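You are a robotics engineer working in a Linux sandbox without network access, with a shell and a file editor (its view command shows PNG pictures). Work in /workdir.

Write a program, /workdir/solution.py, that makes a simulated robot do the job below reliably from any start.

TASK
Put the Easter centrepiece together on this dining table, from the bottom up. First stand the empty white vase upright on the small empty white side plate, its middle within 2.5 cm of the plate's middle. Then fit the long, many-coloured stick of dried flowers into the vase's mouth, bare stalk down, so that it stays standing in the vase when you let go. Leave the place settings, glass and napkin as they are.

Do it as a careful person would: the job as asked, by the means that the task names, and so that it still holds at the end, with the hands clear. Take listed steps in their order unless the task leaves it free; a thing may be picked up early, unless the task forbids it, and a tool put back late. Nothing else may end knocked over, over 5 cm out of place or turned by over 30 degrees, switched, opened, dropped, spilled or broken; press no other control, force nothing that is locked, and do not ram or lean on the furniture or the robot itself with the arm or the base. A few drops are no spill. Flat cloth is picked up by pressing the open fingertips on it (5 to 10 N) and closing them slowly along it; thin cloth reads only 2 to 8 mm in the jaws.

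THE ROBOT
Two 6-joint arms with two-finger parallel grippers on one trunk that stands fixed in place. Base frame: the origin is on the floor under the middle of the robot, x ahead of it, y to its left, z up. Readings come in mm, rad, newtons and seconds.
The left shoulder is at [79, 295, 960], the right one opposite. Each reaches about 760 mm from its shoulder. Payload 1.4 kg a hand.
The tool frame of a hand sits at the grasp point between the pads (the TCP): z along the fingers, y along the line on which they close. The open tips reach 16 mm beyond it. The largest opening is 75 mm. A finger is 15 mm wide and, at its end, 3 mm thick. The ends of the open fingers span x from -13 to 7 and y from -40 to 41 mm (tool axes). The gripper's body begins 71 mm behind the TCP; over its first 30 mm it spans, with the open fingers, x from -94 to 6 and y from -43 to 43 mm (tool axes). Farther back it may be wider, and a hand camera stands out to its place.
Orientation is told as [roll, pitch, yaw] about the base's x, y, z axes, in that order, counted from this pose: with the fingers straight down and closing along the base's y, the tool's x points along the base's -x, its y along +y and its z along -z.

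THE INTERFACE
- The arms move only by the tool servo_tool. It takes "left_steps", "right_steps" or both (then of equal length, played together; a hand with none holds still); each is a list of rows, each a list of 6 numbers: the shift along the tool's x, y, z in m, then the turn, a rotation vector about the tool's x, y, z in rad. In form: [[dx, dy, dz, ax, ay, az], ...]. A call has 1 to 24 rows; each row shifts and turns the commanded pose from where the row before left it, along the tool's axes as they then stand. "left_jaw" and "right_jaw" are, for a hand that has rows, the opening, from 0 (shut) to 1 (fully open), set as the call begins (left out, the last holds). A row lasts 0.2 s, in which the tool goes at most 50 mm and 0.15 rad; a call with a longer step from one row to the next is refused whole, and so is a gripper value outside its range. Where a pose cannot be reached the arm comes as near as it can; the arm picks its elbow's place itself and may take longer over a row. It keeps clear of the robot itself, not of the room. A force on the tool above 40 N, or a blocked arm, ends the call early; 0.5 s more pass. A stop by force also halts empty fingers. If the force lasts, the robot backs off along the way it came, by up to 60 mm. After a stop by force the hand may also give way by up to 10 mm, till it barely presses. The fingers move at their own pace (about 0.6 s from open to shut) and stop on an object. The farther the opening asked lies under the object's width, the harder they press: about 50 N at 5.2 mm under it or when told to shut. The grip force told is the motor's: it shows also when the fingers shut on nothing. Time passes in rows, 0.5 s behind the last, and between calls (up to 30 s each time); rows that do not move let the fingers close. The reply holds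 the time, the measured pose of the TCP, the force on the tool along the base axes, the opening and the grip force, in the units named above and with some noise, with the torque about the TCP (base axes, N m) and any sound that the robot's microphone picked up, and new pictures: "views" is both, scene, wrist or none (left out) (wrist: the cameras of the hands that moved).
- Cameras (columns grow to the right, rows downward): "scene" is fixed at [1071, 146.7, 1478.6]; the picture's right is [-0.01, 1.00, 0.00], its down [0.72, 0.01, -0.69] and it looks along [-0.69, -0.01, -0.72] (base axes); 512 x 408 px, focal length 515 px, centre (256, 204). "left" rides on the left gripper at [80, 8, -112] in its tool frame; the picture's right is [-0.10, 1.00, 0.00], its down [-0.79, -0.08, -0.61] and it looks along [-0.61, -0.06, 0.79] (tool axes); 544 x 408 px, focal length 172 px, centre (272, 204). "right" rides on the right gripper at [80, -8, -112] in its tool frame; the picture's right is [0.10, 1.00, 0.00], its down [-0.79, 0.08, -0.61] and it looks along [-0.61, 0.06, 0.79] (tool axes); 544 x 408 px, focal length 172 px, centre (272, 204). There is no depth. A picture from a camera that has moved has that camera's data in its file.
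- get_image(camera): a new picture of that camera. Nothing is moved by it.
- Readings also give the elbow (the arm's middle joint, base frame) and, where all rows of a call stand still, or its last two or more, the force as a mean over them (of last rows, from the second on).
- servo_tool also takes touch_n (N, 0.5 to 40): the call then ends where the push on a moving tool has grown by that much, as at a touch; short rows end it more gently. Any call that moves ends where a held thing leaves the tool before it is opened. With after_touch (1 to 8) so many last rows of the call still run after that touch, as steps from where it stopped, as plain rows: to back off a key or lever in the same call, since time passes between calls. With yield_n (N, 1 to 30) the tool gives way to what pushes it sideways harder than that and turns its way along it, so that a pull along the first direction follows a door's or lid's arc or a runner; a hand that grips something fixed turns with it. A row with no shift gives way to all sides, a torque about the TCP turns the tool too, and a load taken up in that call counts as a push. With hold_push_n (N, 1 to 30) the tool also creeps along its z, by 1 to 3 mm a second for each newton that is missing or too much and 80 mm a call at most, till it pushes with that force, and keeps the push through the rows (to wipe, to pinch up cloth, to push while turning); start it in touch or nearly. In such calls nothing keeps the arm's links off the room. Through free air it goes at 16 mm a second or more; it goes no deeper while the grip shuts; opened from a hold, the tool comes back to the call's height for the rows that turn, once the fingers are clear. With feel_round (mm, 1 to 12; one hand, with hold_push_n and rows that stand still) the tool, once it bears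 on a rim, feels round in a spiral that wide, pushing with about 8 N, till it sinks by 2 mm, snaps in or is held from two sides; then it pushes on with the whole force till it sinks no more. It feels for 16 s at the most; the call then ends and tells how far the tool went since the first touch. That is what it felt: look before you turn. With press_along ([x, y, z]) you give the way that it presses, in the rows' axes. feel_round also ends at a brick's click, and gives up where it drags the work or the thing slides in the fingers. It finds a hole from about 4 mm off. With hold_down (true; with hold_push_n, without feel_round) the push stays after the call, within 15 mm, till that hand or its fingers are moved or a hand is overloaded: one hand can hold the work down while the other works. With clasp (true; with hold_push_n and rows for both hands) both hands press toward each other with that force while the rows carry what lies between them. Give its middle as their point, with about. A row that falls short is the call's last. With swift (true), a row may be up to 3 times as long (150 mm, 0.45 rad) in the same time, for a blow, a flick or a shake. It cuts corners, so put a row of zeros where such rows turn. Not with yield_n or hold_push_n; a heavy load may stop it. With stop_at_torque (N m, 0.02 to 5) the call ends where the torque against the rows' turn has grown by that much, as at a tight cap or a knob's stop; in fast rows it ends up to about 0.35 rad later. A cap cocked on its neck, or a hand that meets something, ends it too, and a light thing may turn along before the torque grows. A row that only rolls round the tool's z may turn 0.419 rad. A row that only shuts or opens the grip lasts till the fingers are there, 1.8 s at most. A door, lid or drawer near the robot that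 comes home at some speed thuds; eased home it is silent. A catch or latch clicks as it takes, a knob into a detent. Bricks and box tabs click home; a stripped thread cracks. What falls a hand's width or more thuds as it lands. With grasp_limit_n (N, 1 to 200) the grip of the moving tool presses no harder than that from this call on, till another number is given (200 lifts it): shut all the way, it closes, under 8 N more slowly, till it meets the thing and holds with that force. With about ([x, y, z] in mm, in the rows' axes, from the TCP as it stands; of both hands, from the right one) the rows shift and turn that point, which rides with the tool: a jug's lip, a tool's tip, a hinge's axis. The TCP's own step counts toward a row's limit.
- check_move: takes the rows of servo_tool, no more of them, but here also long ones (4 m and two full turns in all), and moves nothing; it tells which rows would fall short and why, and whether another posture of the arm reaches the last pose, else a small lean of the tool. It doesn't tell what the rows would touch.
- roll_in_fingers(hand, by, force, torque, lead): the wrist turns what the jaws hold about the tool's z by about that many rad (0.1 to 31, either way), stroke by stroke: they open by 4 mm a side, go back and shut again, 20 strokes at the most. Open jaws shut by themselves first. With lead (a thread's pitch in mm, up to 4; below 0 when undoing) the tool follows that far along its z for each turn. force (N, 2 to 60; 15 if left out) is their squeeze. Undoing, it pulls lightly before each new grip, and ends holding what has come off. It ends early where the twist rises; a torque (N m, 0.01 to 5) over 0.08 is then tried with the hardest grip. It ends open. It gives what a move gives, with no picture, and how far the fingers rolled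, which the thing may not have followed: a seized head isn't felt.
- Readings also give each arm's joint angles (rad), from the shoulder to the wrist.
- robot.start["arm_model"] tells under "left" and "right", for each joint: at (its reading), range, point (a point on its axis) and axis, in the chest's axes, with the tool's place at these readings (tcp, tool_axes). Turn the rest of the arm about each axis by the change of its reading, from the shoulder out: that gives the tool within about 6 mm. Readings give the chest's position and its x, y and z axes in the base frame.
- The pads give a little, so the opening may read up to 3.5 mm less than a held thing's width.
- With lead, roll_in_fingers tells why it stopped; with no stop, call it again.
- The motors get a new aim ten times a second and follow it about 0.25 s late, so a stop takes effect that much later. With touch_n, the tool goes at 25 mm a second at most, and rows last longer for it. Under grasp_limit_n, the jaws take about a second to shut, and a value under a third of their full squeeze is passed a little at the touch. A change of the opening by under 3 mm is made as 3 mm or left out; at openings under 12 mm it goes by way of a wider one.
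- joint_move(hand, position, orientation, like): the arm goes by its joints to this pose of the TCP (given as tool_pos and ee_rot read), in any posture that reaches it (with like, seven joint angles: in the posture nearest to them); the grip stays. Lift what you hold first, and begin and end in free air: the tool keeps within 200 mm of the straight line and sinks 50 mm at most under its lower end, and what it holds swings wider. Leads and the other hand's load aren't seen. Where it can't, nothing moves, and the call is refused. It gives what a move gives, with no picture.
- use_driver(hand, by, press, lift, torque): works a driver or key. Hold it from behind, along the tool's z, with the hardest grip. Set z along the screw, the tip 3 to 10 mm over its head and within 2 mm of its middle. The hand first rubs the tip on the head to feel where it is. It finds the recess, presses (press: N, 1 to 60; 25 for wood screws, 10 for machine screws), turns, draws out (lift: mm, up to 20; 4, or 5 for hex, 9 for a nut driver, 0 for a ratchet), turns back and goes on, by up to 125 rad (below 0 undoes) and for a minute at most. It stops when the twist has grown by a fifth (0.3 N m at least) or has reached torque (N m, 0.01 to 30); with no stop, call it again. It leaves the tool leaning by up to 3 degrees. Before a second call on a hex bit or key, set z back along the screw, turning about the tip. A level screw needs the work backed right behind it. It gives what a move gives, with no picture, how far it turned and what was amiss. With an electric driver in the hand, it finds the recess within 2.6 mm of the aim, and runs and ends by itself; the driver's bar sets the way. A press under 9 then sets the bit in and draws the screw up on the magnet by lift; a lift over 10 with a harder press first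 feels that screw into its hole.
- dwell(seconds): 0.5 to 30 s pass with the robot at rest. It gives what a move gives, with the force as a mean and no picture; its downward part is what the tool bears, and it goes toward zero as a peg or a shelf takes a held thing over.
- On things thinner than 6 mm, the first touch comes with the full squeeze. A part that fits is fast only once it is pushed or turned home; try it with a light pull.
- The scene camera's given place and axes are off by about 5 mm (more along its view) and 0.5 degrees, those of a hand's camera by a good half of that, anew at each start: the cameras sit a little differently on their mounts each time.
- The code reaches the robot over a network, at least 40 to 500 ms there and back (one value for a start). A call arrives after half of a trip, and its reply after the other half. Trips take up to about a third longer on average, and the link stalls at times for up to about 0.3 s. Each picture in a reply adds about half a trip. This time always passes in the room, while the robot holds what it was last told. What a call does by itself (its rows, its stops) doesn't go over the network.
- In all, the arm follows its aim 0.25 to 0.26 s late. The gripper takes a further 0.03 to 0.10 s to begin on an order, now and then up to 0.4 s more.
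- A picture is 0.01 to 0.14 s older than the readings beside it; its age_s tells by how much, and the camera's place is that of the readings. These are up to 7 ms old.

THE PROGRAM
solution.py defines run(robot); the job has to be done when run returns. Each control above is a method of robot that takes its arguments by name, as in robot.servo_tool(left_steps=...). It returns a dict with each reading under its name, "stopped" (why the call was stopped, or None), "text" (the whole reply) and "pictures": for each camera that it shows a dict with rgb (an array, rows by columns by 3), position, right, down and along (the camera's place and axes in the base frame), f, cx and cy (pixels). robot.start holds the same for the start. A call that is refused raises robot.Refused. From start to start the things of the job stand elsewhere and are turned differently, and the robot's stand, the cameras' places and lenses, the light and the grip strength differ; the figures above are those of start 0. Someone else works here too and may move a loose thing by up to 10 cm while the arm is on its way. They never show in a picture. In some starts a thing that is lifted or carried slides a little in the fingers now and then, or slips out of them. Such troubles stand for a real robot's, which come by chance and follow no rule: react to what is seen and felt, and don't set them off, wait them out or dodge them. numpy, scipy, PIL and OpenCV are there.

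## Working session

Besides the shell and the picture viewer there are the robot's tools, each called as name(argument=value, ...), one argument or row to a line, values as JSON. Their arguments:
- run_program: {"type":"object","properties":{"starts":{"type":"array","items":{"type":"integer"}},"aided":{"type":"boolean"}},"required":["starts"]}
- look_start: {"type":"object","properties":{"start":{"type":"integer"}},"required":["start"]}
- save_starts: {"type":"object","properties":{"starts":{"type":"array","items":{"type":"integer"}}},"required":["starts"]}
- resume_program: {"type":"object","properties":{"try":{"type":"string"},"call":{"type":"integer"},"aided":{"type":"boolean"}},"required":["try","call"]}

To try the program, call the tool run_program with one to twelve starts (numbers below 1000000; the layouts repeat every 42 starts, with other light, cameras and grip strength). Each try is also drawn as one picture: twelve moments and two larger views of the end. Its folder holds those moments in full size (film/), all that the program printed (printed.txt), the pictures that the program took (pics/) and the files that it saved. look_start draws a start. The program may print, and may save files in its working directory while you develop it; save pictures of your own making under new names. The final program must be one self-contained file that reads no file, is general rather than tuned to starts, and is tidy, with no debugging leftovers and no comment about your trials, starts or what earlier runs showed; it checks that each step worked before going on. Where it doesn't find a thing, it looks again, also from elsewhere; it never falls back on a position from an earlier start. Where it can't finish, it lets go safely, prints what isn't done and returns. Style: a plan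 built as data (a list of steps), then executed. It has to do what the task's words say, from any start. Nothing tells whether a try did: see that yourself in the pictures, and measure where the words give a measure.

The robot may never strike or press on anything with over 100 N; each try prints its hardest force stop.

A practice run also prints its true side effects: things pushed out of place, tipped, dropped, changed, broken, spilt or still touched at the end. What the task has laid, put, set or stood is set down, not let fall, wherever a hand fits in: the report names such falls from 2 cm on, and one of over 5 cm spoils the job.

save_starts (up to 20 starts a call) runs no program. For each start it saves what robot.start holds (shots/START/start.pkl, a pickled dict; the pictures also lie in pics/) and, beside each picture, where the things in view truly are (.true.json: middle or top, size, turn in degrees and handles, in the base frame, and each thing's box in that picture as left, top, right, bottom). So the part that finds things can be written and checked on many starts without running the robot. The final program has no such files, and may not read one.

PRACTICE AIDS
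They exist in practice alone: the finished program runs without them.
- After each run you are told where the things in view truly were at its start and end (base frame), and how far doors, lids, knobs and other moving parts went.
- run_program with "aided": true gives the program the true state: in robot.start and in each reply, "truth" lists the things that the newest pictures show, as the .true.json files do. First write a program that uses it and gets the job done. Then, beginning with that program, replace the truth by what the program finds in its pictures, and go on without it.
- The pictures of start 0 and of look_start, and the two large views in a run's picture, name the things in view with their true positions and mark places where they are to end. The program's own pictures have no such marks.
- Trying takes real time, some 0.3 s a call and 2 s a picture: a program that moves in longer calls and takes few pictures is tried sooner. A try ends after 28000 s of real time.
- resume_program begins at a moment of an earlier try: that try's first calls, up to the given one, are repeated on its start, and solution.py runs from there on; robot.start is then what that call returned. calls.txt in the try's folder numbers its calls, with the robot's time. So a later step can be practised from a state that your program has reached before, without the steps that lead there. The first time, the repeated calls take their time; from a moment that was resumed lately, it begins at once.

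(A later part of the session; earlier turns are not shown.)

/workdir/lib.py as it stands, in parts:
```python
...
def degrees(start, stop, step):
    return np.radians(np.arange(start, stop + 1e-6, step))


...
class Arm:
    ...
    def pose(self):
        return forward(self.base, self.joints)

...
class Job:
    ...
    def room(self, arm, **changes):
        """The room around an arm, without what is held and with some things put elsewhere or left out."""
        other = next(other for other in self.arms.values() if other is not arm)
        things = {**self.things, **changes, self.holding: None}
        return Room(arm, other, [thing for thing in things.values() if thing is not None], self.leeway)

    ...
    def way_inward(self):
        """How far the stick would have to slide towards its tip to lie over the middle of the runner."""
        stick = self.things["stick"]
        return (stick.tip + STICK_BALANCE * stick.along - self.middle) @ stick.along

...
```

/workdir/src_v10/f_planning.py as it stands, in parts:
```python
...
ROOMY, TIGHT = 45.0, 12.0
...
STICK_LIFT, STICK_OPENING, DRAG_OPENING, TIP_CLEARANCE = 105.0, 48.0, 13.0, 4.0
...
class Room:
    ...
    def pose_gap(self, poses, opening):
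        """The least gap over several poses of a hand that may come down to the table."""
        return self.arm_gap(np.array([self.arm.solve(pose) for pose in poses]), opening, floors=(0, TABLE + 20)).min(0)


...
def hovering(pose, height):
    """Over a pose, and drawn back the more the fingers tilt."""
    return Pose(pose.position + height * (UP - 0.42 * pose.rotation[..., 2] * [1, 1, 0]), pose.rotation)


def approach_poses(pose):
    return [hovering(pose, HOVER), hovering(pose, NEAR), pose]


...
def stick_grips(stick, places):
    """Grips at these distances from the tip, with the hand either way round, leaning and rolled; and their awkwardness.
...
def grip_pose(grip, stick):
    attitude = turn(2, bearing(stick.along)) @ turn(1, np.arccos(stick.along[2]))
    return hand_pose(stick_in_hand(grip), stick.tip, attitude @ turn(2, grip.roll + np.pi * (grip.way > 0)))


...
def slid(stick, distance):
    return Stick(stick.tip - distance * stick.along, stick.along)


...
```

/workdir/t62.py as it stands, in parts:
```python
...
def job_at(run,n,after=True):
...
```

```bash
cd /workdir && sed -n '/^StickGrip/p;/^def stick_grips/,/^def grip_pose/p' src/f_planning.py; grep -n "^TIGHT\|ROOMY =\|^HOVER\|NEAR =" src/f_planning.py; sed -n '/    def arm_gap/,/^def /p' src/f_planning.py; grep -n "def joint_margin" -B8 -A4 src/b_kinematics.py; cat > t72.py <<'E'
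from t62 import *
job=job_at('134_start179',45);stick=job.things['stick'];room=job.room(job.arms['left'],stick=None);print(stick,job.way_inward())
for slide in (0,-30,-60,30):
    st=slid(stick,slide);grips,aw=stick_grips(st,np.array([222.]));pose=grip_pose(grips,st)
    gaps=room.pose_gap([*approach_poses(pose),hovering(pose,STICK_LIFT)],STICK_OPENING);print('slide',slide,pose.position[0].round())
    for r in sorted(set(np.abs(grips.roll).round(3)))[:4]:
        m=np.flatnonzero(np.abs(np.abs(grips.roll)-r)<.01);m=m[np.argsort(-(np.minimum(gaps,ROOMY)-aw)[m])[:3]]
        print('   roll',round(np.degrees(r)),[(int(grips.way[k]),round(np.degrees(grips.lean[k])),round(gaps[k]),round(aw[k])) for k in m])
E
python3 t72.py
```

```text
StickGrip = namedtuple("StickGrip", "place way lean roll depth")
def stick_grips(stick, places):
    """Grips at these distances from the tip, with the hand either way round, leaning and rolled; and their awkwardness.

    The depth tells how far the fingertips reach past the stick's axis; the table limits it, and so the roll.
    """
    place, way, lean, roll = grid(places, [-1, 1], degrees(-20, 30, 10), degrees(-60, 60, 10))
    height = stick.tip[2] + place * stick.along[2] - TABLE
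    depth = (height - TIP_CLEARANCE - (STICK_RADIUS + 2) * np.abs(np.sin(roll))) / np.cos(roll)
    grips = pick(StickGrip(place, way, lean, roll, np.minimum(depth, FINGERTIP + 6)), depth > 5)
    return grips, 15 * np.abs(grips.roll) + 100 * grips.roll ** 2 + 10 * np.abs(grips.lean - 0.2)


def stick_in_hand(grip):
    along = vector(grip.way * np.cos(grip.lean), 0, -np.sin(grip.lean))
    corner = np.maximum(7 * grip.way * np.sin(grip.lean), -3 * grip.way * np.sin(grip.lean))
    beyond = (corner - grip.depth) / np.cos(grip.lean)
    place = grip.place - np.maximum(beyond, 0) * np.sin(grip.lean)
    return Stick(vector(0, 0, FINGERTIP + beyond) - place[..., None] * along, along)


def grip_pose(grip, stick):
21:HOVER, NEAR, WITHDRAW = 95.0, 40.0, 90.0
    def arm_gap(self, joints, opening, held=None, floors=(SETTINGS_TOP, SETTINGS_TOP)):
        """The least gap around the arm and what it holds; nearness to a joint's limit counts as a small gap."""
        gap = np.minimum(600 * self.arm.margin(joints), 3 * ROOMY)
        fingers, rest = arm_balls(self.arm.base, joints[gap > -ROOMY], opening)
        gaps = [gap[gap > -ROOMY], self.gap(fingers, floors[0]), self.gap(rest, floors[1])]
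        if held is not None:
            balls = thing_balls(held)
            centres = in_base(forward(self.arm.base, joints[gap > -ROOMY]), balls[:, :3])
            gaps.append(self.gap(with_radius(centres, balls[:, 3]), floors[0]))
        gap[gap > -ROOMY] = np.min(gaps, axis=0)
        return gap

    def pose_gap(self, poses, opening):
        """The least gap over several poses of a hand that may come down to the table."""
        return self.arm_gap(np.array([self.arm.solve(pose) for pose in poses]), opening, floors=(0, TABLE + 20)).min(0)


def raised(pose, height):
25-    span = np.hypot(out, up)
26-    bend = np.arccos(np.clip((span ** 2 - UPPER_ARM ** 2 - FOREARM ** 2) / (2 * UPPER_ARM * FOREARM), -1, 1))
27-    shoulder = np.arctan2(out, up) - np.arctan2(FOREARM * np.sin(bend), UPPER_ARM + FOREARM * np.cos(bend))
28-    elbow = bend - ELBOW_BEND
29-    return np.stack([pan, shoulder, elbow, pitch - shoulder - elbow + np.pi,
30-                     np.arcsin(np.clip(-m[..., 1, 2], -1, 1)), np.arctan2(m[..., 1, 0], m[..., 1, 1])], -1)
31-
32-
33:def joint_margin(joints):
34-    """The least angle to a limit; the last bend of the elbow adds little reach, so it counts for less."""
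35-    return np.minimum((joints - JOINT_LOW) * [1, 1, 0.22, 1, 1, 1], JOINT_HIGH - joints).min(-1)
36-
37-
Stick(tip=array([782.88809832, 295.78116664, 775.5       ]), along=array([-0.69017073, -0.72364657,  0.        ])) 6.495262411720181
slide 0 [635. 135. 786.]
   roll 0 [(-1, 10, -21, 0), (1, 10, -21, 0), (1, 20, -21, 1)]
   roll 10 [(1, 30, 19, 9), (-1, 20, 1, 7), (-1, 10, -5, 6)]
   roll 20 [(1, 10, 27, 18), (-1, 0, 27, 19), (1, 20, 26, 19)]
slide -30 [615. 114. 786.]
   roll 0 [(-1, 10, -21, 0), (1, 10, -21, 0), (1, 20, -21, 1)]
   roll 10 [(1, 30, 9, 9), (-1, 10, -1, 6), (-1, 30, -17, 9)]
   roll 20 [(-1, 0, 22, 19), (1, 10, 16, 18), (1, 20, 5, 19)]
slide -60 [594.  92. 786.]
   roll 0 [(1, 10, -21, 0), (-1, 20, -21, 1), (1, 20, -21, 1)]
   roll 10 [(1, 30, 11, 9), (-1, 0, 6, 8), (1, 20, 3, 7)]
   roll 20 [(1, 0, 10, 19), (-1, -10, 6, 21), (-1, 0, 1, 19)]
slide 30 [656. 157. 786.]
   roll 0 [(-1, 10, -21, 0), (1, 10, -21, 0), (1, 20, -21, 1)]
   roll 10 [(-1, 20, 21, 7), (-1, 30, 3, 9), (-1, 10, -21, 6)]
   roll 20 [(1, 20, 47, 19), (1, 30, 36, 21), (-1, 10, 32, 18)]
```

```bash
cd /workdir && cmp solution.py good_v10.py && echo same; wc -l solution.py src/*.py; ls
```

```text
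same
  1726 solution.py
   128 src/a_head.py
    63 src/b_kinematics.py
   382 src/c_vision.py
   146 src/d_rig.py
   198 src/e_motion.py
   364 src/f_planning.py
   449 src/g_job.py
  3456 total
__pycache__
band.py
band2.py
band3.py
band4.py
build.sh
collect.py
core.py
cyc.py
dent.py
dent2.py
dent3.py
dev.py
dev_drop.py
dev_ease.py
dev_inj.py
dev_res.py
dev_res2.py
devlib.py
devvis.py
dg.sh
dl.py
final.py
gl.py
good_v1.py
good_v10.py
good_v6.py
good_v7.py
good_v8.py
good_v9.py
kin.py
lib.py
lib9.py
lk.py
m.png
mock.py
mont.py
mp.py
o3.txt
o4.txt
ph.png
ph.py
pics
probe.py
probe2.py
probe3.py
probe4.py
pv.py
replay.py
res2.txt
rp2.py
rp3.py
runs
saw.py
ser.py
ser2.py
ser3.py
ser4.py
shots
show.py
sm.sh
sm2.sh
solution.py
src
src_v10
src_v3
src_v5
src_v6
src_v7
src_v8
src_v9
ss.sh
start0
sw.py
t1.py
t10.py
t11.py
t12.py
t13.py
t14.py
t15.py
t16.py
t17.py
t18.py
t19.py
t2.py
t20.py
t21.py
t22.py
t23.py
t24.py
t25.py
t26.py
t27.py
t28.py
t29.py
t3.py
t30.py
t31.py
t32.py
t33.py
t34.py
t35.py
t36.py
t37.py
t38.py
t39.py
t4.py
t40.py
t41.py
t42.py
t43.py
t44.py
t45.py
t46.py
t47.py
t48.py
t49.py
t5.py
t50.py
t51.py
t52.py
t53.py
t54.py
t55.py
t56.py
t57.py
t58.py
t59.py
t6.py
t60.py
t61.py
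t62.py
t63.py
t64.py
t65.py
t66.py
t67.py
t68.py
t69.py
t7.py
t70.py
t71.py
t72.py
t8.py
t9.py
tc.py
track.py
v
v2.py
v3.py
v4.py
wedge.py
zl.py
```

```bash
cd /workdir && cat src/f_planning.py
```

```text
# ------------------------------------------------------------------ planning

ROOMY, TIGHT = 45.0, 12.0
FINGERTIP = 16.0
PLINTH_FRONT, PLINTH_TOP = 155.0, 880.0
MAST = [0, 0, 50, 0, 2000, 0]
# Balls that cover the hand, in the tool frame: x, y, z, radius. A finger's y counts from its pad.
FINGER_BALLS = np.array([[0, 2, 8, 8], [-8, 4, -12, 14], [-2, 8, -33, 12], [-29, 7, -31, 16],
                         [-3, 14, -57, 15], [-33, 13, -55, 18], [-65, 13, -55, 26]])
BODY_BALLS = np.array([[-12, -25, -75, 21], [-12, 25, -75, 21], [-75, -25, -75, 22], [-75, 25, -75, 22],
                       [-44, 0, -110, 30], [-44, 0, -150, 30], [-44, 0, -185, 32], [-95, 0, -170, 40],
                       [25, 0, -125, 8], [55, 0, -125, 8], [87, 0, -123, 18]])
# Balls on the upper arm, the forearm and the wrist: link, share of its length, radius.
LINK_BALLS = ((0, 0.4, 50), (0, 0.7, 50), (1, 0, 55), (1, 0.25, 55), (1, 0.5, 50), (1, 0.75, 45), (2, 0, 42), (2, 1, 38))
# Balls along a thing's axis: distance from its foot or tip, radius.
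AXIS_BALLS = {Vase: np.array([[50, 52], [85, 53], [110, 53]]),
              Stick: np.array([[s, 5 if s < 110 else STICK_RADIUS] for s in np.linspace(5, 345, 15)])}

HOVER, NEAR, WITHDRAW = 95.0, 40.0, 90.0
VASE_CARRY, PINCH_OPENING, PINCH_WIDTH, PINCH_SHORTFALL = 40.0, 52.0, 14.0, 27.0
STICK_LIFT, STICK_OPENING, DRAG_OPENING, TIP_CLEARANCE = 105.0, 48.0, 13.0, 4.0
GENTLE_LEVER = 30  # how far from the stick's point of balance a gentle grip will do
# The stick's way into the vase: its lean, its tip's offset towards the lean, its tip's height over the foot.
INSERTION = ((np.radians(12), -5, 160), (np.radians(18), -18, 70), (np.radians(27), -33, VASE_FLOOR + 2))


def with_radius(centres, radius):
    return np.concatenate([centres, np.broadcast_to(radius, centres.shape[:-1])[..., None]], -1)


def thing_balls(thing):
    (origin, axis), (places, radii) = thing, AXIS_BALLS[type(thing)].T
    return with_radius(origin[..., None, :] + places[:, None] * axis[..., None, :], radii)


def arm_balls(base, joints, opening):
    """The balls of the fingers, and those of the rest of the arm."""
    places, pose = skeleton(base, joints)
    fingers = np.vstack([(FINGER_BALLS + [0, opening / 2, 0, 0]) * [1, sign, 1, 1] for sign in (-1, 1)])
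    links = np.stack([with_radius(places[k] + share * (places[k + 1] - places[k]), radius)
                      for k, share, radius in LINK_BALLS], -2)
    fingers, body = (with_radius(in_base(pose, balls[:, :3]), balls[:, 3]) for balls in (fingers, BODY_BALLS))
    return fingers, np.concatenate([body, links], -2)


def columns_of(thing):
    """A thing as upright columns: x, y, radius, bottom, top, rounding."""
    if isinstance(thing, Vase):
        return [[*(thing.foot + VASE_HEIGHT * thing.axis)[:2], VASE_RADIUS, 0, thing.foot[2] + VASE_HEIGHT, 0]]
    if isinstance(thing, Stick):
        return ball_columns(thing_balls(thing))
    if isinstance(thing, Napkin):
        inward = heading(thing.heading)
        wings = [NAPKIN_WING[0] * inward + sign * NAPKIN_WING[1] * np.cross(UP, inward) for sign in (-1, 1)]
        return ([[*(thing.fold + t * wing)[:2], 4, 0, TABLE + (1 - t) * NAPKIN_HEIGHT, 0]
                 for wing in wings for t in np.linspace(0, 0.9, 6)]
                + [[*(thing.fold + GLASS_OFFSET * inward)[:2], GLASS_RADIUS, 0, TABLE + GLASS_HEIGHT, 0]])
    return [[*thing[:2], PLATE_RADIUS, 0, TABLE + PLATE_HEIGHT, 0]]


def ball_columns(balls):
    return [[x, y, 0, z, z, radius] for x, y, z, radius in balls]


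class Room:
    """One arm among the things, the other arm and the robot's own stand. The leeway adds to the gaps at the things."""

    def __init__(self, arm, other, things, leeway):
        self.arm = arm
        own = [MAST, *ball_columns(np.vstack(arm_balls(other.base, other.joints, 0)) + [0, 0, 0, 20])]
        loose = [[*column[:-1], column[-1] - leeway] for thing in things for column in columns_of(thing)]
        self.columns = np.array(own + loose, np.float32)

    def gap(self, balls, floor):
        x, y, z, radius = np.moveaxis(balls.astype(np.float32), -1, 0)
        gap = np.minimum(z - floor, np.hypot(np.maximum(x - PLINTH_FRONT, 0), np.maximum(z - PLINTH_TOP, 0)))
        for cx, cy, size, bottom, top, rounding in self.columns:
            out, off = np.sqrt((x - cx) ** 2 + (y - cy) ** 2) - size, np.maximum(z - top, bottom - z)
            gap = np.minimum(gap, np.sqrt(np.maximum(out, 0) ** 2 + np.maximum(off, 0) ** 2)
                             + np.minimum(np.maximum(out, off), 0) - rounding)
        return (gap - radius).min(-1)

    def arm_gap(self, joints, opening, held=None, floors=(SETTINGS_TOP, SETTINGS_TOP)):
        """The least gap around the arm and what it holds; nearness to a joint's limit counts as a small gap."""
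        gap = np.minimum(600 * self.arm.margin(joints), 3 * ROOMY)
        fingers, rest = arm_balls(self.arm.base, joints[gap > -ROOMY], opening)
        gaps = [gap[gap > -ROOMY], self.gap(fingers, floors[0]), self.gap(rest, floors[1])]
        if held is not None:
            balls = thing_balls(held)
            centres = in_base(forward(self.arm.base, joints[gap > -ROOMY]), balls[:, :3])
            gaps.append(self.gap(with_radius(centres, balls[:, 3]), floors[0]))
        gap[gap > -ROOMY] = np.min(gaps, axis=0)
        return gap

    def pose_gap(self, poses, opening):
        """The least gap over several poses of a hand that may come down to the table."""
        return self.arm_gap(np.array([self.arm.solve(pose) for pose in poses]), opening, floors=(0, TABLE + 20)).min(0)


def raised(pose, height):
    return Pose(pose.position + height * UP, pose.rotation)


def hovering(pose, height):
    """Over a pose, and drawn back the more the fingers tilt."""
    return Pose(pose.position + height * (UP - 0.42 * pose.rotation[..., 2] * [1, 1, 0]), pose.rotation)


def approach_poses(pose):
    return [hovering(pose, HOVER), hovering(pose, NEAR), pose]


def withdrawn(pose):
    return Pose(pose.position - WITHDRAW * pose.rotation[..., 2], pose.rotation)


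def pick(arrays, index):
    return type(arrays)(*(a[index] for a in arrays))


def hand_pose(held, point, attitude):
    """The tool's pose that has a held thing's foot or tip at this point and its axis along the attitude's z."""
    origin, axis = held
    side = unit(np.array([0.0, 1.0, 0.0]) - axis * axis[..., 1:2])
    rotation = attitude @ np.stack([np.cross(side, axis), side, axis], -2)
    return Pose(point - apply(rotation, origin), rotation)


def clear_path(start, goal, spread, gaps):
    """The straight way between two sets of numbers, bent as little as keeps it clear."""
    t, spread = np.linspace(0, 1, 81)[:, None], np.tile(spread, 2)

    def paths(x):
        once, twice = np.split(x[:, None], 2, axis=-1)
        return start + t * (goal - start) + np.sin(np.pi * t) * once + np.sin(2 * np.pi * t) * twice

    def score(x, _):
        return -(np.maximum(ROOMY - gaps(paths(x)), 0) ** 2).mean(1) - 3 * ((x / spread) ** 2).sum(1)

    best = -np.inf, None
    for scale, samples, enough in ((1, 96, 2 * TIGHT), (2.5, 400, 1.5 * TIGHT)):
        path = paths(maximise(score, 0 * spread, scale * spread, rounds=9, samples=samples)[0][None])
        gap = gaps(path)[0]
        best = max(best, (gap.min(), path[0, 4::4]), key=lambda found: found[0])
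        if best[0] > min(enough, gap[0] - 3, gap[-1] - 3):
            return best[1]
    raise Setback("no clear way")


def plan_route(room, goal, opening, held=None):
    path = clear_path(room.arm.joints, goal, np.array([0.15, 0.2, 0.25, 0.25, 0.25, 0.25]),
                      lambda joints: room.arm_gap(joints, opening, held))
    return path[::-1][::int(np.clip(1.4 / np.abs(path - path[-1]).max(), 1, 20))][::-1]


def plan_post(room, targets, scene, shunned):
    """Joint angles at which a hand's camera sees the targets and the arm hinders neither work nor the scene camera."""
    arm = room.arm
    sights = unit(scene - targets)

    def score(joints, _=None):
        pose = forward(arm.base, joints)
        eye = Eye(pose.position + pose.rotation @ arm.mount.position, arm.mount.axes @ pose.rotation.transpose(0, 2, 1))
        u, v = np.moveaxis(arm.lens.project(eye, targets[None]) / [arm.lens.width, arm.lens.height], -1, 0)
        seen = ramp(np.min([u, 1 - u, v, 0.43 - v], axis=0), -0.15, 0.04).mean(1)
        balls = np.concatenate(arm_balls(arm.base, joints, 0), -2)[..., None, :]
        offsets, radius = balls[..., :3] - targets, balls[..., 3]
        hindrance = [(length(offsets[..., :2]) - radius).min((1, 2)) - 230,
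                     (np.sign(arm.base[1]) * balls[..., 1] - radius).min((1, 2)) - 220,
                     (length(offsets - sights * dot(offsets, sights)) - radius).min((1, 2)) - 50,
                     2 * (room.arm_gap(joints, FULL_OPENING) - 90), eye.position[:, 2] - 1030,
                     *(length(eye.position - place) - 150 for place in shunned)]
        return (300 * seen - 0.15 * length(eye.position[:, None] - targets).mean(1) + np.minimum(hindrance, 0).sum(0)
                - 4 * length(joints - arm.joints))

    seeds = np.random.default_rng(0).uniform([-1.3, -1.2, 0.6, -1.3, -1.3, -1.5], [1.3, 0.8, 2.6, 1.3, 1.3, 1.5], (3000, 6))
    values = score(seeds)
    joints, best = max((maximise(score, seeds[k], np.full(6, 0.15), rounds=8, samples=120)
                        for k in np.argsort(-values)[:3]), key=lambda found: found[1])
    return joints if best > score(arm.joints[None])[0] + 15 else None


# The vase is pinched by its wall, at the side, with the fingers tilted as much as the reach needs.

def rim_pinches():
    """The vase in the tool's frame for each pinch, and how awkward that pinch is."""
    tilts = np.r_[degrees(27, 75, 3), np.radians([75, 75, 75])]
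    depths = np.r_[np.interp(tilts[:-3], np.radians([30, 45, 58, 66, 75]), [27, 23, 17, 13, 8]), 5, 2, -1]
    side, k = grid([-1, 1], np.arange(len(tilts)))
    tilt, depth = tilts[k], depths[k]
    ahead = (7 / np.cos(tilt) + depth * np.tan(tilt) - 13) / 2
    to_tool = FINGERS_DOWN @ turn(1, tilt)
    foot = apply(to_tool, -vector(ahead, side * (VASE_RADIUS - PINCH_WIDTH / 2), VASE_HEIGHT - depth))
    return Vase(foot, to_tool @ UP), 80 * (tilt - np.radians(42)) ** 2 + 5 * np.maximum(8 - depth, 0)


def best_yaws(room, held, vase):
    """For each hold of the vase: the best heading for the hand with the vase standing so, and its merit."""
    swivel = degrees(-90, 90, 7.5)
    yaws = bearing(vase.foot - room.arm.base) + swivel
    pose = hand_pose(Vase(held.foot[:, None], held.axis[:, None]), vase.foot, swing(UP, vase.axis) @ turn(2, yaws))
    gaps = room.pose_gap(approach_poses(pose), PINCH_OPENING)
    merits = np.where(gaps > TIGHT, np.minimum(gaps, ROOMY) - 8 * swivel ** 2, -np.inf)
    return yaws[merits.argmax(1)], merits.max(1)


def plan_pinch(room, vase, spot):
    """Merit, hold and the hand's heading for taking the vase to a spot, also if the arm falls a little short."""
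    held, awkward = rim_pinches()
    leaving, outward = best_yaws(room, held, spot)[1], heading(bearing(vase.foot - room.arm.base))
    for shortfall in range(0, 50, 5):
        yaws, taking = best_yaws(room, held, Vase(vase.foot - shortfall * outward, vase.axis))
        merits = taking + leaving - awkward - 5 * shortfall
        if np.isfinite(merits.max()):
            break
    return merits.max(), pick(held, merits.argmax()), yaws[merits.argmax()]


def pinch_pose(arm, held, vase, yaw):
    """At the end of its reach the hand stays a little short; the closing fingers then draw the vase into line."""
    for shortfall in np.linspace(0, PINCH_SHORTFALL, 10):
        pose = hand_pose(held, vase.foot - shortfall * heading(yaw), swing(UP, vase.axis) @ turn(2, yaw))
        if arm.margin(arm.solve(pose)) > 0.01:
            break
    return pose


def plan_carry(room, held, foot, yaw, stick):
    """The way of the upright vase from where it hangs to this place and heading, rather beside the stick than over it."""
    arm, flowers = room.arm, thing_balls(stick)
    start = np.r_[in_base(arm.pose, held.foot[None])[0], bearing(arm.pose.rotation[:, 1]) - np.pi / 2]
    start[3] = yaw + (start[3] - yaw + np.pi) % (2 * np.pi) - np.pi

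    def joints(x):
        return arm.solve(hand_pose(held, x[..., :3], turn(2, x[..., 3])))

    def gaps(x):
        pose = forward(arm.base, joints(x))
        balls = thing_balls(Vase(x[..., :3], np.broadcast_to(UP, pose.position.shape)))
        beside = (length(x[..., None, :2] - flowers[:, :2]) - flowers[:, 3]).min(-1) - VASE_RADIUS
        return np.min([room.arm_gap(joints(x), 0), room.gap(balls, TABLE) + 15,
                       np.interp(beside, [-VASE_RADIUS, 0, 30], [2.1 * TIGHT, 2.5 * TIGHT, ROOMY])], axis=0)

    return joints(clear_path(start, np.r_[foot, yaw], np.array([20, 20, 8, 0.25]), gaps))


# The stick is taken across its flowers, from above, with the fingertips just over the table. The bare stalk would snap.
# To be drawn along the table it needs no grip: the fingertips ride on top of it.

StickGrip = namedtuple("StickGrip", "place way lean roll depth")
Drag = namedtuple("Drag", "first last stroke")


def stick_grips(stick, places):
    """Grips at these distances from the tip, with the hand either way round, leaning and rolled; and their awkwardness.

    The depth tells how far the fingertips reach past the stick's axis; the table limits it, and so the roll.
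    """
    place, way, lean, roll = grid(places, [-1, 1], degrees(-20, 30, 10), degrees(-60, 60, 10))
    height = stick.tip[2] + place * stick.along[2] - TABLE
    depth = (height - TIP_CLEARANCE - (STICK_RADIUS + 2) * np.abs(np.sin(roll))) / np.cos(roll)
    grips = pick(StickGrip(place, way, lean, roll, np.minimum(depth, FINGERTIP + 6)), depth > 5)
    return grips, 15 * np.abs(grips.roll) + 100 * grips.roll ** 2 + 10 * np.abs(grips.lean - 0.2)


def stick_in_hand(grip):
    along = vector(grip.way * np.cos(grip.lean), 0, -np.sin(grip.lean))
    corner = np.maximum(7 * grip.way * np.sin(grip.lean), -3 * grip.way * np.sin(grip.lean))
    beyond = (corner - grip.depth) / np.cos(grip.lean)
    place = grip.place - np.maximum(beyond, 0) * np.sin(grip.lean)
    return Stick(vector(0, 0, FINGERTIP + beyond) - place[..., None] * along, along)


def grip_pose(grip, stick):
    attitude = turn(2, bearing(stick.along)) @ turn(1, np.arccos(stick.along[2]))
    return hand_pose(stick_in_hand(grip), stick.tip, attitude @ turn(2, grip.roll + np.pi * (grip.way > 0)))


def insertion_poses(held, vase, azimuth, twist):
    return [hand_pose(held, vase.foot + offset * heading(azimuth) + height * UP,
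                      turn(2, azimuth) @ turn(1, lean) @ turn(2, twist)) for lean, offset, height in INSERTION]


def insertion_gap(room, poses):
    return room.pose_gap([*poses, withdrawn(poses[-1])], FULL_OPENING)


def plan_insertion(room, held, vase, joints, middle):
    """Merit, the way that the stick will lean and the hand's twist about it.

    The pose is near the given joint angles, and the stick leans towards the table's middle, where it is safe to fall.
    """
    azimuth, twist = grid(degrees(0, 345, 15), degrees(0, 345, 15))
    poses = insertion_poses(held, vase, azimuth, twist)
    gaps = insertion_gap(room, poses)
    awkward = 6 * length(room.arm.solve(poses[0]) - joints) - 8 * np.cos(azimuth - bearing(middle - vase.foot))
    merits = np.where(gaps > TIGHT, np.minimum(gaps, ROOMY) - awkward, -np.inf)
    return merits.max(), azimuth[merits.argmax()], twist[merits.argmax()]


def plan_stick_pick(room, stick, vase, middle):
    """Merit and grip for lifting the stick, best at its point of balance, and standing it in the vase."""
    grips, awkward = stick_grips(stick, STICK_BALANCE + np.array([-40, -17, 0, 17, 40, 67]))
    pose = grip_pose(grips, stick)
    gaps = room.pose_gap([*approach_poses(pose), hovering(pose, STICK_LIFT)], STICK_OPENING)
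    lever = np.abs(grips.place - STICK_BALANCE)
    awkward = awkward + 0.4 * lever + 30 * (lever > GENTLE_LEVER)
    merits = np.where(gaps > 1.5 * TIGHT, np.minimum(gaps, ROOMY) - awkward, -np.inf)
    best = -np.inf, None
    for rank, k in enumerate(np.argsort(-merits)[:min(24, np.isfinite(merits).sum())]):
        if rank >= 5 and np.isfinite(best[0]):
            break
        grip = pick(grips, k)
        lifted = room.arm.solve(hovering(grip_pose(grip, stick), STICK_LIFT))
        merit = merits[k] + plan_insertion(room, stick_in_hand(grip), vase, lifted, middle)[0]
        best = max(best, (merit, grip), key=lambda plan: plan[0])
    return best


def slid(stick, distance):
    return Stick(stick.tip - distance * stick.along, stick.along)


def plan_stick_lift(room, held, inward):
    """Poses that lift the stick and take it along itself towards the table's middle, as far as there is room."""
    pose = room.arm.goal
    along, poses = pose.rotation @ held.along, []
    for height in np.linspace(STICK_LIFT / 4, STICK_LIFT, 4):
        slides = np.linspace(0, np.clip(inward, -height, height), 12)[:, None]
        places = pose.position + height * UP - slides * along
        joints = room.arm.solve(Pose(places, np.broadcast_to(pose.rotation, (len(places), 3, 3))))
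        clear = np.minimum.accumulate(room.arm_gap(joints, 2 * STICK_RADIUS, floors=(0, TABLE + 20))) > 1.5 * TIGHT
        poses.append(Pose(places[clear][-1], pose.rotation) if clear.any() else hovering(pose, height))
    return poses


def free_run(room, views, stick, way):
    """How far the stick can slide towards its tip (1) or its head (-1)."""
    reach = np.arange(25.0, 300.0, 10.0)
    points = slid(stick, way * reach[:, None] - STICK_LENGTH * (way < 0)).tip
    free = bare_runner(views, points) & (room.gap(with_radius(points, TIGHT)[:, None], 0) > 0)
    return np.append(reach[~free], reach[-1])[0] - reach[0]


def plan_stick_drag(room, stick, distance):
    """Merit and plan of the best pull that draws the stick along itself, at most by this distance.

    To reach farther, the hand may lean over as it goes.
    """
    grips, awkward = stick_grips(stick, [130, 145, 165, 196, 226, 257, 289])
    grips = grips._replace(depth=np.full_like(grips.depth, -np.sqrt(STICK_RADIUS ** 2 - (DRAG_OPENING / 2) ** 2)))
    best = -np.inf, None
    for leaning in np.radians([0, 0.1, 0.15, 0.2, 0.25]):
        gaps = np.inf
        for stroke in np.linspace(0, distance, 1 + int(abs(distance) / 15)):
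            leant = grips._replace(lean=grips.lean + leaning * stroke)
            gaps = np.minimum(gaps, room.pose_gap(approach_poses(grip_pose(leant, slid(stick, stroke))), DRAG_OPENING))
            ease = 2 * np.minimum(gaps, ROOMY) + 20 * np.minimum(gaps, TIGHT) - awkward - 10 * abs(leaning * stroke)
            merits = np.where((gaps > 0) & (np.abs(leant.lean) < 0.7), abs(stroke) + ease, -np.inf)
            if abs(stroke) > 25 and merits.max() > best[0]:
                best = merits.max(), Drag(pick(grips, merits.argmax()), pick(leant, merits.argmax()), stroke)
    return best
```

```bash
cd /workdir && cat src/g_job.py
```

```text
# ------------------------------------------------------------------- the job

WORK_CENTRE, WORK_REACH, MOVED_REACH = np.array([550.0, 80.0]), 420, 130
# How far the vase may be off the plate's middle and lean: what is aimed at, and what will do at a pinch.
WELL_PLACED, PLACED = (12.0, np.radians(4.5)), (19.0, np.radians(9))
ATTEMPTS, SEARCHES, PLACINGS, DRAGS = 16, 5, 3, 4
LEEWAYS = (0, 6, 12, 20)
DRAG_PUSH, DRAG_SINK = 2.5, 3.0  # N and mm by which the fingertips bear on the stick that they draw
DRAG_COST = 12  # what a pull has to gain in merit

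# How a thing is held: the widths that the jaws can read, and how far it can swivel and slide in them.
Hold = namedtuple("Hold", "widths swivel slide")
HOLDS = {"vase": Hold((2.5, 26), 0.4, 16), "stick": Hold((15, 37), 1.2, 32)}
EMPTY_GRIP, LOOSE_GRIP = 0.35, 0.6  # N that fingers read at most when they touch nothing, and when they barely hold
DEEP_PINCH = 7.5  # a pinch that spans the wall's curve reads at least this width
GENTLE_GRIPS, FIRM_GRIP, LEAST_LIMIT = (1.3, 1.5, 1.7), 2.1, 1  # N on the stick


class Job:
    """What is known of the table, and the steps that work on it."""

    def __init__(self, robot):
        self.robot, self.rig = robot, Rig()
        self.arms = {side: Arm(robot, side, self.rig) for side in BASES}
        self.things, self.seen, self.views, self.overviews = {}, set(), [], []
        self.calibrated, self.placings, self.stick_holds = {"scene"}, 0, 0
        self.arm = self.holding = self.held = self.grip = self.pose_for = self.middle = None
        self.yaw = self.azimuth = self.twist = self.leeway = 0.0

    # Looking

    def take_pictures(self):
        reply = self.robot.servo_tool(left_steps=[STILL], right_steps=[STILL], views="both")
        for arm in self.arms.values():
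            arm.note(reply)
            self.rig.doubt(arm.side, arm.read_joints())
        self.views = [View(camera, shot, self.arms[camera].read_joints() if camera in self.arms else None)
                      for camera, shot in reply["pictures"].items()]
        self.rig.place(self.views)

    def search_area(self, name):
        if name not in self.seen:
            return WORK_CENTRE, WORK_REACH
        return KINDS[name].numbers(self.things[name])[:2], MOVED_REACH

    def locate(self, views):
        """The things that are not in a hand and that one picture at least shows well."""
        found = {"plate": locate_plate(views, *self.search_area("plate"))[0]}
        if self.holding != "vase":
            found["vase"] = locate_vase(views, *self.search_area("vase"), found["plate"])[0]
        if self.holding != "stick":
            found["stick"] = locate_stick(views, found.get("vase"), self.stick_holds > 0)[0]
        self.ratings = {name: np.round([KINDS[name].fit(view, view.eye, thing, 1)[0] for view in views], 2).tolist() for name, thing in found.items()}
        return {name: thing for name, thing in found.items()
                if any(KINDS[name].fit(view, view.eye, thing, 1)[0] > KINDS[name].least for view in views)}

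    def look(self):
        """Updates the things and the calibration from new pictures."""
        self.take_pictures()
        seen = self.locate([view for view in self.views if view.camera in self.calibrated])
        marks = {name: thing for name, thing in seen.items() if name != "stick" or lies_flat(thing)}
        for view in self.views:
            if marks and view.camera in self.arms:
                self.rig.align(view, marks)
        sightings = [sight(view, name, thing) for view in self.views for name, thing in marks.items()]
        sightings = [s for s in sightings if s.rating > KINDS[s.name].least]
        if sightings:
            seen.update(self.rig.learn(sightings, marks))
            self.calibrated.update(s.view.camera for s in sightings)
        self.rig.place(self.views)
        self.things.update(seen)
        self.seen = set(seen)

    def room(self, arm, **changes):
        """The room around an arm, without what is held and with some things put elsewhere or left out."""
        other = next(other for other in self.arms.values() if other is not arm)
        things = {**self.things, **changes, self.holding: None}
        return Room(arm, other, [thing for thing in things.values() if thing is not None], self.leeway)

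    def with_least_leeway(self, planner, name):
        """A plan that keeps the usual gaps or, where there is none, one that comes closer to the things."""
        for self.leeway in LEEWAYS:
            merit, *plan = planner()
            if np.isfinite(merit):
                return plan
        raise Setback(f"the {name} is where no hand can take it")

    def find_napkin(self):
        """The napkin stands in the hands' way; it is looked for until two looks together leave no doubt."""
        if "plate" in self.things and (len(self.overviews) < 6 or "napkin" not in self.things):
            self.overviews = self.overviews[-6:] + self.views
            self.rig.place(self.overviews)
            napkin = locate_napkin(self.overviews, self.things["plate"], 300)
            if napkin:
                self.things["napkin"] = napkin

    def take_posts(self, shunned):
        """Takes both hands clear of the work, to where their cameras see it; tells whether one moved."""
        targets = np.vstack([np.atleast_2d(KINDS[name].marks(thing) if name in KINDS else thing.fold + 80 * UP)
                             for name, thing in self.things.items()] or [vector(*WORK_CENTRE, TABLE)])
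        scene, moved = np.array(self.robot.start["pictures"]["scene"]["position"], float), False
        for arm in sorted(self.arms.values(), key=lambda arm: arm is not self.arm):
            room = self.room(arm)
            post = plan_post(room, targets, scene, shunned)
            if post is not None:
                arm.opening, moved = FULL_OPENING, True
                arm.follow(plan_route(room, post, FULL_OPENING))
        self.arm = None
        return moved

    def survey(self):
        """Finds all things with the hands clear of them, from other places if need be."""
        shunned, self.leeway = [], 0
        self.look()
        self.find_napkin()
        for _ in range(SEARCHES):
            if self.take_posts(shunned) or shunned:
                self.look()
                self.find_napkin()
            missing = sorted(set(KINDS) - self.seen | {"napkin"} - set(self.things))
            if not missing:
                self.middle = runner_middle(next(view for view in self.views if view.camera == "scene"), self.things["plate"])
                return
            shunned = shunned[-4:] + [view.eye.position[0] for view in self.views if view.camera in self.arms]
        raise DeadEnd("not in sight: " + ", ".join(missing))

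    def spot(self):
        return Vase(self.things["plate"] + PLATE_WELL * UP, UP)

    def vase_is_on_plate(self):
        vase, fussy = self.things["vase"], self.placings < PLACINGS and not self.stick_is_in_vase()
        offset, lean = WELL_PLACED if fussy else PLACED
        middle = vase.foot + VASE_HEIGHT / 2 * vase.axis
        return length((middle - self.things["plate"])[:2]) < offset and vase.axis[2] > np.cos(lean)

    def stick_is_in_vase(self):
        return self.things["stick"].along[2] > 0.7

    # Moves that both things need

    def approach(self, name, opening):
        """Brings the open fingers close over a thing, looking twice on the way down; gives the pose for taking it."""
        arm, planned = self.arm, self.pose_for(self.things[name])
        arm.opening = opening
        arm.follow(plan_route(self.room(arm), arm.solve(hovering(planned, HOVER)), opening))
        for height, pace in ((NEAR, STEADY), (0.8 * NEAR, SLOW)):
            self.look()
            pose = self.pose_for(self.things[name])
            if name not in self.seen or length(pose.position - planned.position) > 25:
                raise Setback(f"the {name} is no longer where it was")
            arm.move(hovering(pose, height), pace)
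        return pose

    def straddle(self, name, pose):
        self.arm.move(pose, SLOW)
        self.arm.settle()
        if length(self.arm.miss()) > 9:
            raise Setback(f"the fingers did not get around the {name}")

    def take_hold(self, name):
        if not HOLDS[name].widths[0] < self.arm.read("width") < HOLDS[name].widths[1]:
            raise Setback(f"the fingers missed the {name}")
        self.holding, self.arm.trail = name, [self.arm.aim]

    def locate_held(self, name):
        return locate_held(self.views, self.arm.side, KINDS[name].fit, self.arm.pose, self.held, HOLDS[name])

    def has(self, name):
        """Whether a thing is still in the fingers. Where they do not feel the stick, new pictures decide."""
        if self.arm.read("width") < HOLDS[name].widths[0]:
            return False
        if name == "vase" or self.arm.squeeze() > EMPTY_GRIP:
            return True
        self.take_pictures()
        return self.locate_held(name)[2].mean() > locate_stick(self.views, self.things["vase"], True)[1]

    def check_hold(self):
        """Looks at the room and at how the thing sits in the fingers; gives where it is."""
        arm, name = self.arm, self.holding
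        self.look()
        if not self.has(name):
            raise Setback(f"the {name} has slipped out of the fingers")
        held, offset, ratings = self.locate_held(name)
        if ratings.max() < 0.6 * KINDS[name].least:
            raise Setback(f"it cannot be seen how the {name} sits in the fingers")
        self.held = held
        self.rig.shift(arm.side, offset)
        return carried(arm.pose, held)

    def release(self, opening):
        arm = self.arm
        self.things[self.holding], self.holding = carried(arm.pose, self.held), None
        if arm.weight:
            arm.bear(0, arm.load_point)
        arm.open_jaws(opening)

    def rise(self):
        """Lifts the open hand off what it has let go."""
        arm = self.arm
        for goal in approach_poses(arm.goal)[1::-1]:
            arm.move_towards(goal)

    def put_back(self, name):
        """Takes a thing back to where it was picked up, for as long as the fingers have it."""
        for _ in range(4):
            with suppress(Slip):
                self.arm.await_jaws()
                if self.has(name):
                    self.arm.retrace()
                return

    def back_out(self):
        """After a setback: puts back what is held and lifts the hand clear."""
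        arm, name = self.arm, self.holding
        self.seen, self.holding = set(), None
        if arm is None:
            return
        if name:
            self.put_back(name)
        arm.bear(0, arm.load_point)
        if arm.opening < STICK_OPENING and arm.opening != DRAG_OPENING:
            arm.open_jaws(PINCH_OPENING)
        if arm.pose.position[2] < TABLE + NAPKIN_HEIGHT + NEAR:
            self.rise()

    # The vase

    def best_pinch(self):
        """Merit, hold, heading and hand for taking the vase to the plate."""
        return max(((*plan_pinch(self.room(arm, vase=None), self.things["vase"], self.spot()), arm)
                    for arm in self.arms.values()), key=lambda plan: plan[0])

    def reach_for_vase(self):
        self.held, self.yaw, self.arm = self.with_least_leeway(self.best_pinch, "vase")
        self.pose_for = lambda vase: pinch_pose(self.arm, self.held, vase, self.yaw)
        self.straddle("vase", self.approach("vase", PINCH_OPENING))

    def pinch_vase(self):
        arm = self.arm
        arm.shut_jaws(FULL_GRIP)
        self.take_hold("vase")
        for _ in range(2):
            if arm.read("width") < DEEP_PINCH:
                arm.open_jaws(PINCH_OPENING)
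                self.rig.shift(arm.side, 5 * UP)
                arm.move(self.pose_for(self.things["vase"]), SLOW)
                arm.shut_jaws(FULL_GRIP)
                self.take_hold("vase")

    def lift_vase(self):
        arm = self.arm
        arm.bear(VASE_WEIGHT, self.held.foot + 0.45 * VASE_HEIGHT * self.held.axis)
        arm.move(hovering(arm.goal, TABLE + VASE_CARRY - self.things["vase"].foot[2]), SLOW)
        self.check_hold()

    def carry_vase(self):
        arm = self.arm
        for _ in range(4):
            room, spot = self.room(arm), self.spot()
            (self.yaw,), (merit,) = best_yaws(room, Vase(self.held.foot[None], self.held.axis[None]), spot)
            if not np.isfinite(merit):
                raise Setback("the vase cannot be stood on the plate in this hold")
            foot = spot.foot + (VASE_CARRY - PLATE_WELL) * UP
            arm.follow(plan_carry(room, self.held, foot, self.yaw, self.things["stick"]), STEADY)
            arm.settle()
            vase = self.check_hold()
            if "plate" in self.seen and length((vase.foot - self.spot().foot)[:2]) < 15 and vase.axis[2] > np.cos(0.1):
                return
        raise Setback("the vase did not get over the plate")

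    def set_vase_down(self):
        arm, pose = self.arm, self.pose_for(self.spot())
        arm.move(raised(pose, 20), SLOW)
        arm.settle()
        arm.move(raised(pose, -3), SLOW)
        self.release(PINCH_OPENING)
        self.placings += 1
        self.rise()

    # The stick

    def best_pick(self, stick):
        """Merit, grip and hand for taking the stick to the vase."""
        return max(((*plan_stick_pick(self.room(arm, stick=None), stick, self.things["vase"], self.middle), arm)
                    for arm in self.arms.values()), key=lambda plan: plan[0])

    def way_inward(self):
        """How far the stick would have to slide towards its tip to lie over the middle of the runner."""
        stick = self.things["stick"]
        return (stick.tip + STICK_BALANCE * stick.along - self.middle) @ stick.along

    def best_drags(self):
        """Merit, and plan and hand for each pull that draws the stick along itself to a better place for lifting it."""
        stick, rooms = self.things["stick"], [self.room(arm, stick=None) for arm in self.arms.values()]

        def worth(slide):
            return self.best_pick(slid(stick, slide))[0] - 0.15 * abs(slide - self.way_inward())

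        slides = [way * far for way in (1, -1) for far in np.arange(30, free_run(rooms[0], self.views, stick, way), 30)]
        goal, done, drags = max([0, *slides], key=worth), [0], []
        while len(drags) < DRAGS:
            merit, drag, arm = max(((*plan_stick_drag(room, slid(stick, done[-1]), goal - done[-1]), room.arm)
                                    for room in rooms), key=lambda plan: plan[0])
            if not np.isfinite(merit):
                break
            drags.append((drag, arm))
            done.append(done[-1] + drag.stroke)
        merits = [worth(slide) - DRAG_COST * count for count, slide in enumerate(done)]
        return max(merits), drags[:np.argmax(merits)]

    def drag_stick(self, drag, arm):
        self.arm, self.pose_for = arm, lambda stick: grip_pose(drag.first, stick)
        arm.move(raised(self.approach("stick", DRAG_OPENING), -DRAG_SINK), SLOW)
        arm.bear(-DRAG_PUSH, vector(0, 0, FINGERTIP))
        self.things["stick"] = slid(self.things["stick"], drag.stroke)
        arm.move_towards(raised(grip_pose(drag.last, self.things["stick"]), -DRAG_SINK), SLOW)
        arm.bear(0, arm.load_point)
        self.rise()

    def draw_stick_inward(self):
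        """Draws the stick away from the table's edge and from its neighbours, so that it can be taken in the middle."""
        for _ in range(DRAGS):
            if not lies_flat(self.things["stick"]):
                return
            drags, = self.with_least_leeway(self.best_drags, "stick")
            if not drags:
                return
            self.drag_stick(*drags[0])
            self.survey()

    def feel_for_table(self, pose):
        """The fingertips touch the table beside the stick, so that they can then close just clear of it."""
        arm = self.arm
        touch = raised(pose, (STICK_OPENING / 2 - STICK_RADIUS) * abs(np.sin(self.grip.roll)) - TIP_CLEARANCE)
        arm.move(raised(touch, -6), SLOW)
        early = arm.pose.position[2] - touch.position[2]
        if early > 11:
            raise Setback("the fingers did not get down to the table")
        self.rig.shift(arm.side, -early * UP)
        arm.move(raised(pose, 12), SLOW)

    def reach_for_stick(self):
        """The fingers come to their height from above; the joints' friction then keeps the stick from pushing them up."""
        self.grip, self.arm = self.with_least_leeway(lambda: self.best_pick(self.things["stick"]), "stick")
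        arm, self.held = self.arm, stick_in_hand(self.grip)
        self.pose_for = lambda stick: grip_pose(self.grip, stick)
        pose = self.approach("stick", STICK_OPENING)
        if lies_flat(self.things["stick"]):
            self.feel_for_table(pose)
        self.straddle("stick", pose)
        if arm.miss()[2] > 1:
            arm.move(raised(pose, -arm.miss()[2]), SLOW)

    def grip_firmly(self):
        """The jaws shut anew until they overshoot to a firm grip. A higher force limit would crush the flowers."""
        for _ in range(8):
            if self.arm.squeeze() > FIRM_GRIP:
                return
            self.arm.step_jaws(2 * JAW_STEP - 1)
            self.arm.shut_jaws(LEAST_LIMIT)
            self.take_hold("stick")

    def grip_stick(self):
        """Each hold is a little tighter than the one before."""
        untried = GENTLE_GRIPS[self.stick_holds:]
        self.arm.ease_jaws_shut((untried or GENTLE_GRIPS)[0], *HOLDS["stick"].widths)
        self.take_hold("stick")
        self.stick_holds += 1
        if not untried or abs(self.grip.place - STICK_BALANCE) > GENTLE_LEVER:
            self.grip_firmly()

    def lift_stick(self):
        for pose in plan_stick_lift(self.room(self.arm), self.held, self.way_inward()):
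            self.arm.move_towards(pose)
            if self.arm.squeeze() < LOOSE_GRIP:
                raise Setback("the fingers have too little hold on the stick")
        self.check_hold()

    def raise_stick_over_vase(self):
        arm = self.arm
        for _ in range(5):
            room, vase = self.room(arm), self.things["vase"]
            merit, self.azimuth, self.twist = plan_insertion(room, self.held, vase, arm.joints, self.middle)
            if not np.isfinite(merit) or not self.vase_is_on_plate():
                raise Setback("the stick cannot be stood in the vase")
            arm.follow(plan_route(room, arm.solve(self.insertion()[0]), 0, self.held), STEADY)
            self.check_hold()
            poses = self.insertion()
            if ("vase" in self.seen and length(poses[0].position - arm.pose.position) < 25
                    and insertion_gap(self.room(arm), poses) > TIGHT / 2):
                return
        raise Setback("the stick did not get over the vase")

    def insertion(self):
        return insertion_poses(self.held, self.things["vase"], self.azimuth, self.twist)

    def lower_stalk_into_vase(self):
        arm = self.arm
        for _ in range(3):
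            over, inside, _ = self.insertion()
            arm.move(over, SLOW)
            arm.move(inside, SLOW)
            tip = self.check_hold().tip - self.things["vase"].foot
            if length(tip[:2]) < VASE_BORE and tip[2] < VASE_HEIGHT - 18:
                return
            arm.move_towards(raised(arm.goal, (over.position - inside.position)[2]), SLOW)
            self.raise_stick_over_vase()
        raise Setback("the stalk did not go into the vase")

    def lean_stick_on_rim(self):
        arm = self.arm
        arm.move(self.insertion()[-1], SLOW)
        self.release(FULL_OPENING)
        arm.move_towards(withdrawn(arm.goal))


Goal = namedtuple("Goal", "wording reached steps")
PLAN = [
    Goal("stand the vase on the side plate", Job.vase_is_on_plate,
         [Job.reach_for_vase, Job.pinch_vase, Job.lift_vase, Job.carry_vase, Job.set_vase_down]),
    Goal("stand the flower stick in the vase", Job.stick_is_in_vase,
         [Job.draw_stick_inward, Job.reach_for_stick, Job.grip_stick, Job.lift_stick, Job.raise_stick_over_vase,
          Job.lower_stalk_into_vase, Job.lean_stick_on_rim]),
]


def run(robot):
    job, pending, upset = Job(robot), PLAN, False
    for attempt in range(ATTEMPTS + 1):
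        try:
            if upset:
                job.back_out()
            upset = False
            job.survey()
            pending = [goal for goal in PLAN if not goal.reached(job)]
            if not pending or attempt == ATTEMPTS:
                break
            for step in pending[0].steps:
                step(job)
        except (Setback, robot.Refused) as setback:
            print("Setback:", setback)
            upset = True
        except DeadEnd as dead_end:
            print("Giving up:", dead_end)
            break
    for goal in pending:
        print("Not done:", goal.wording)
```

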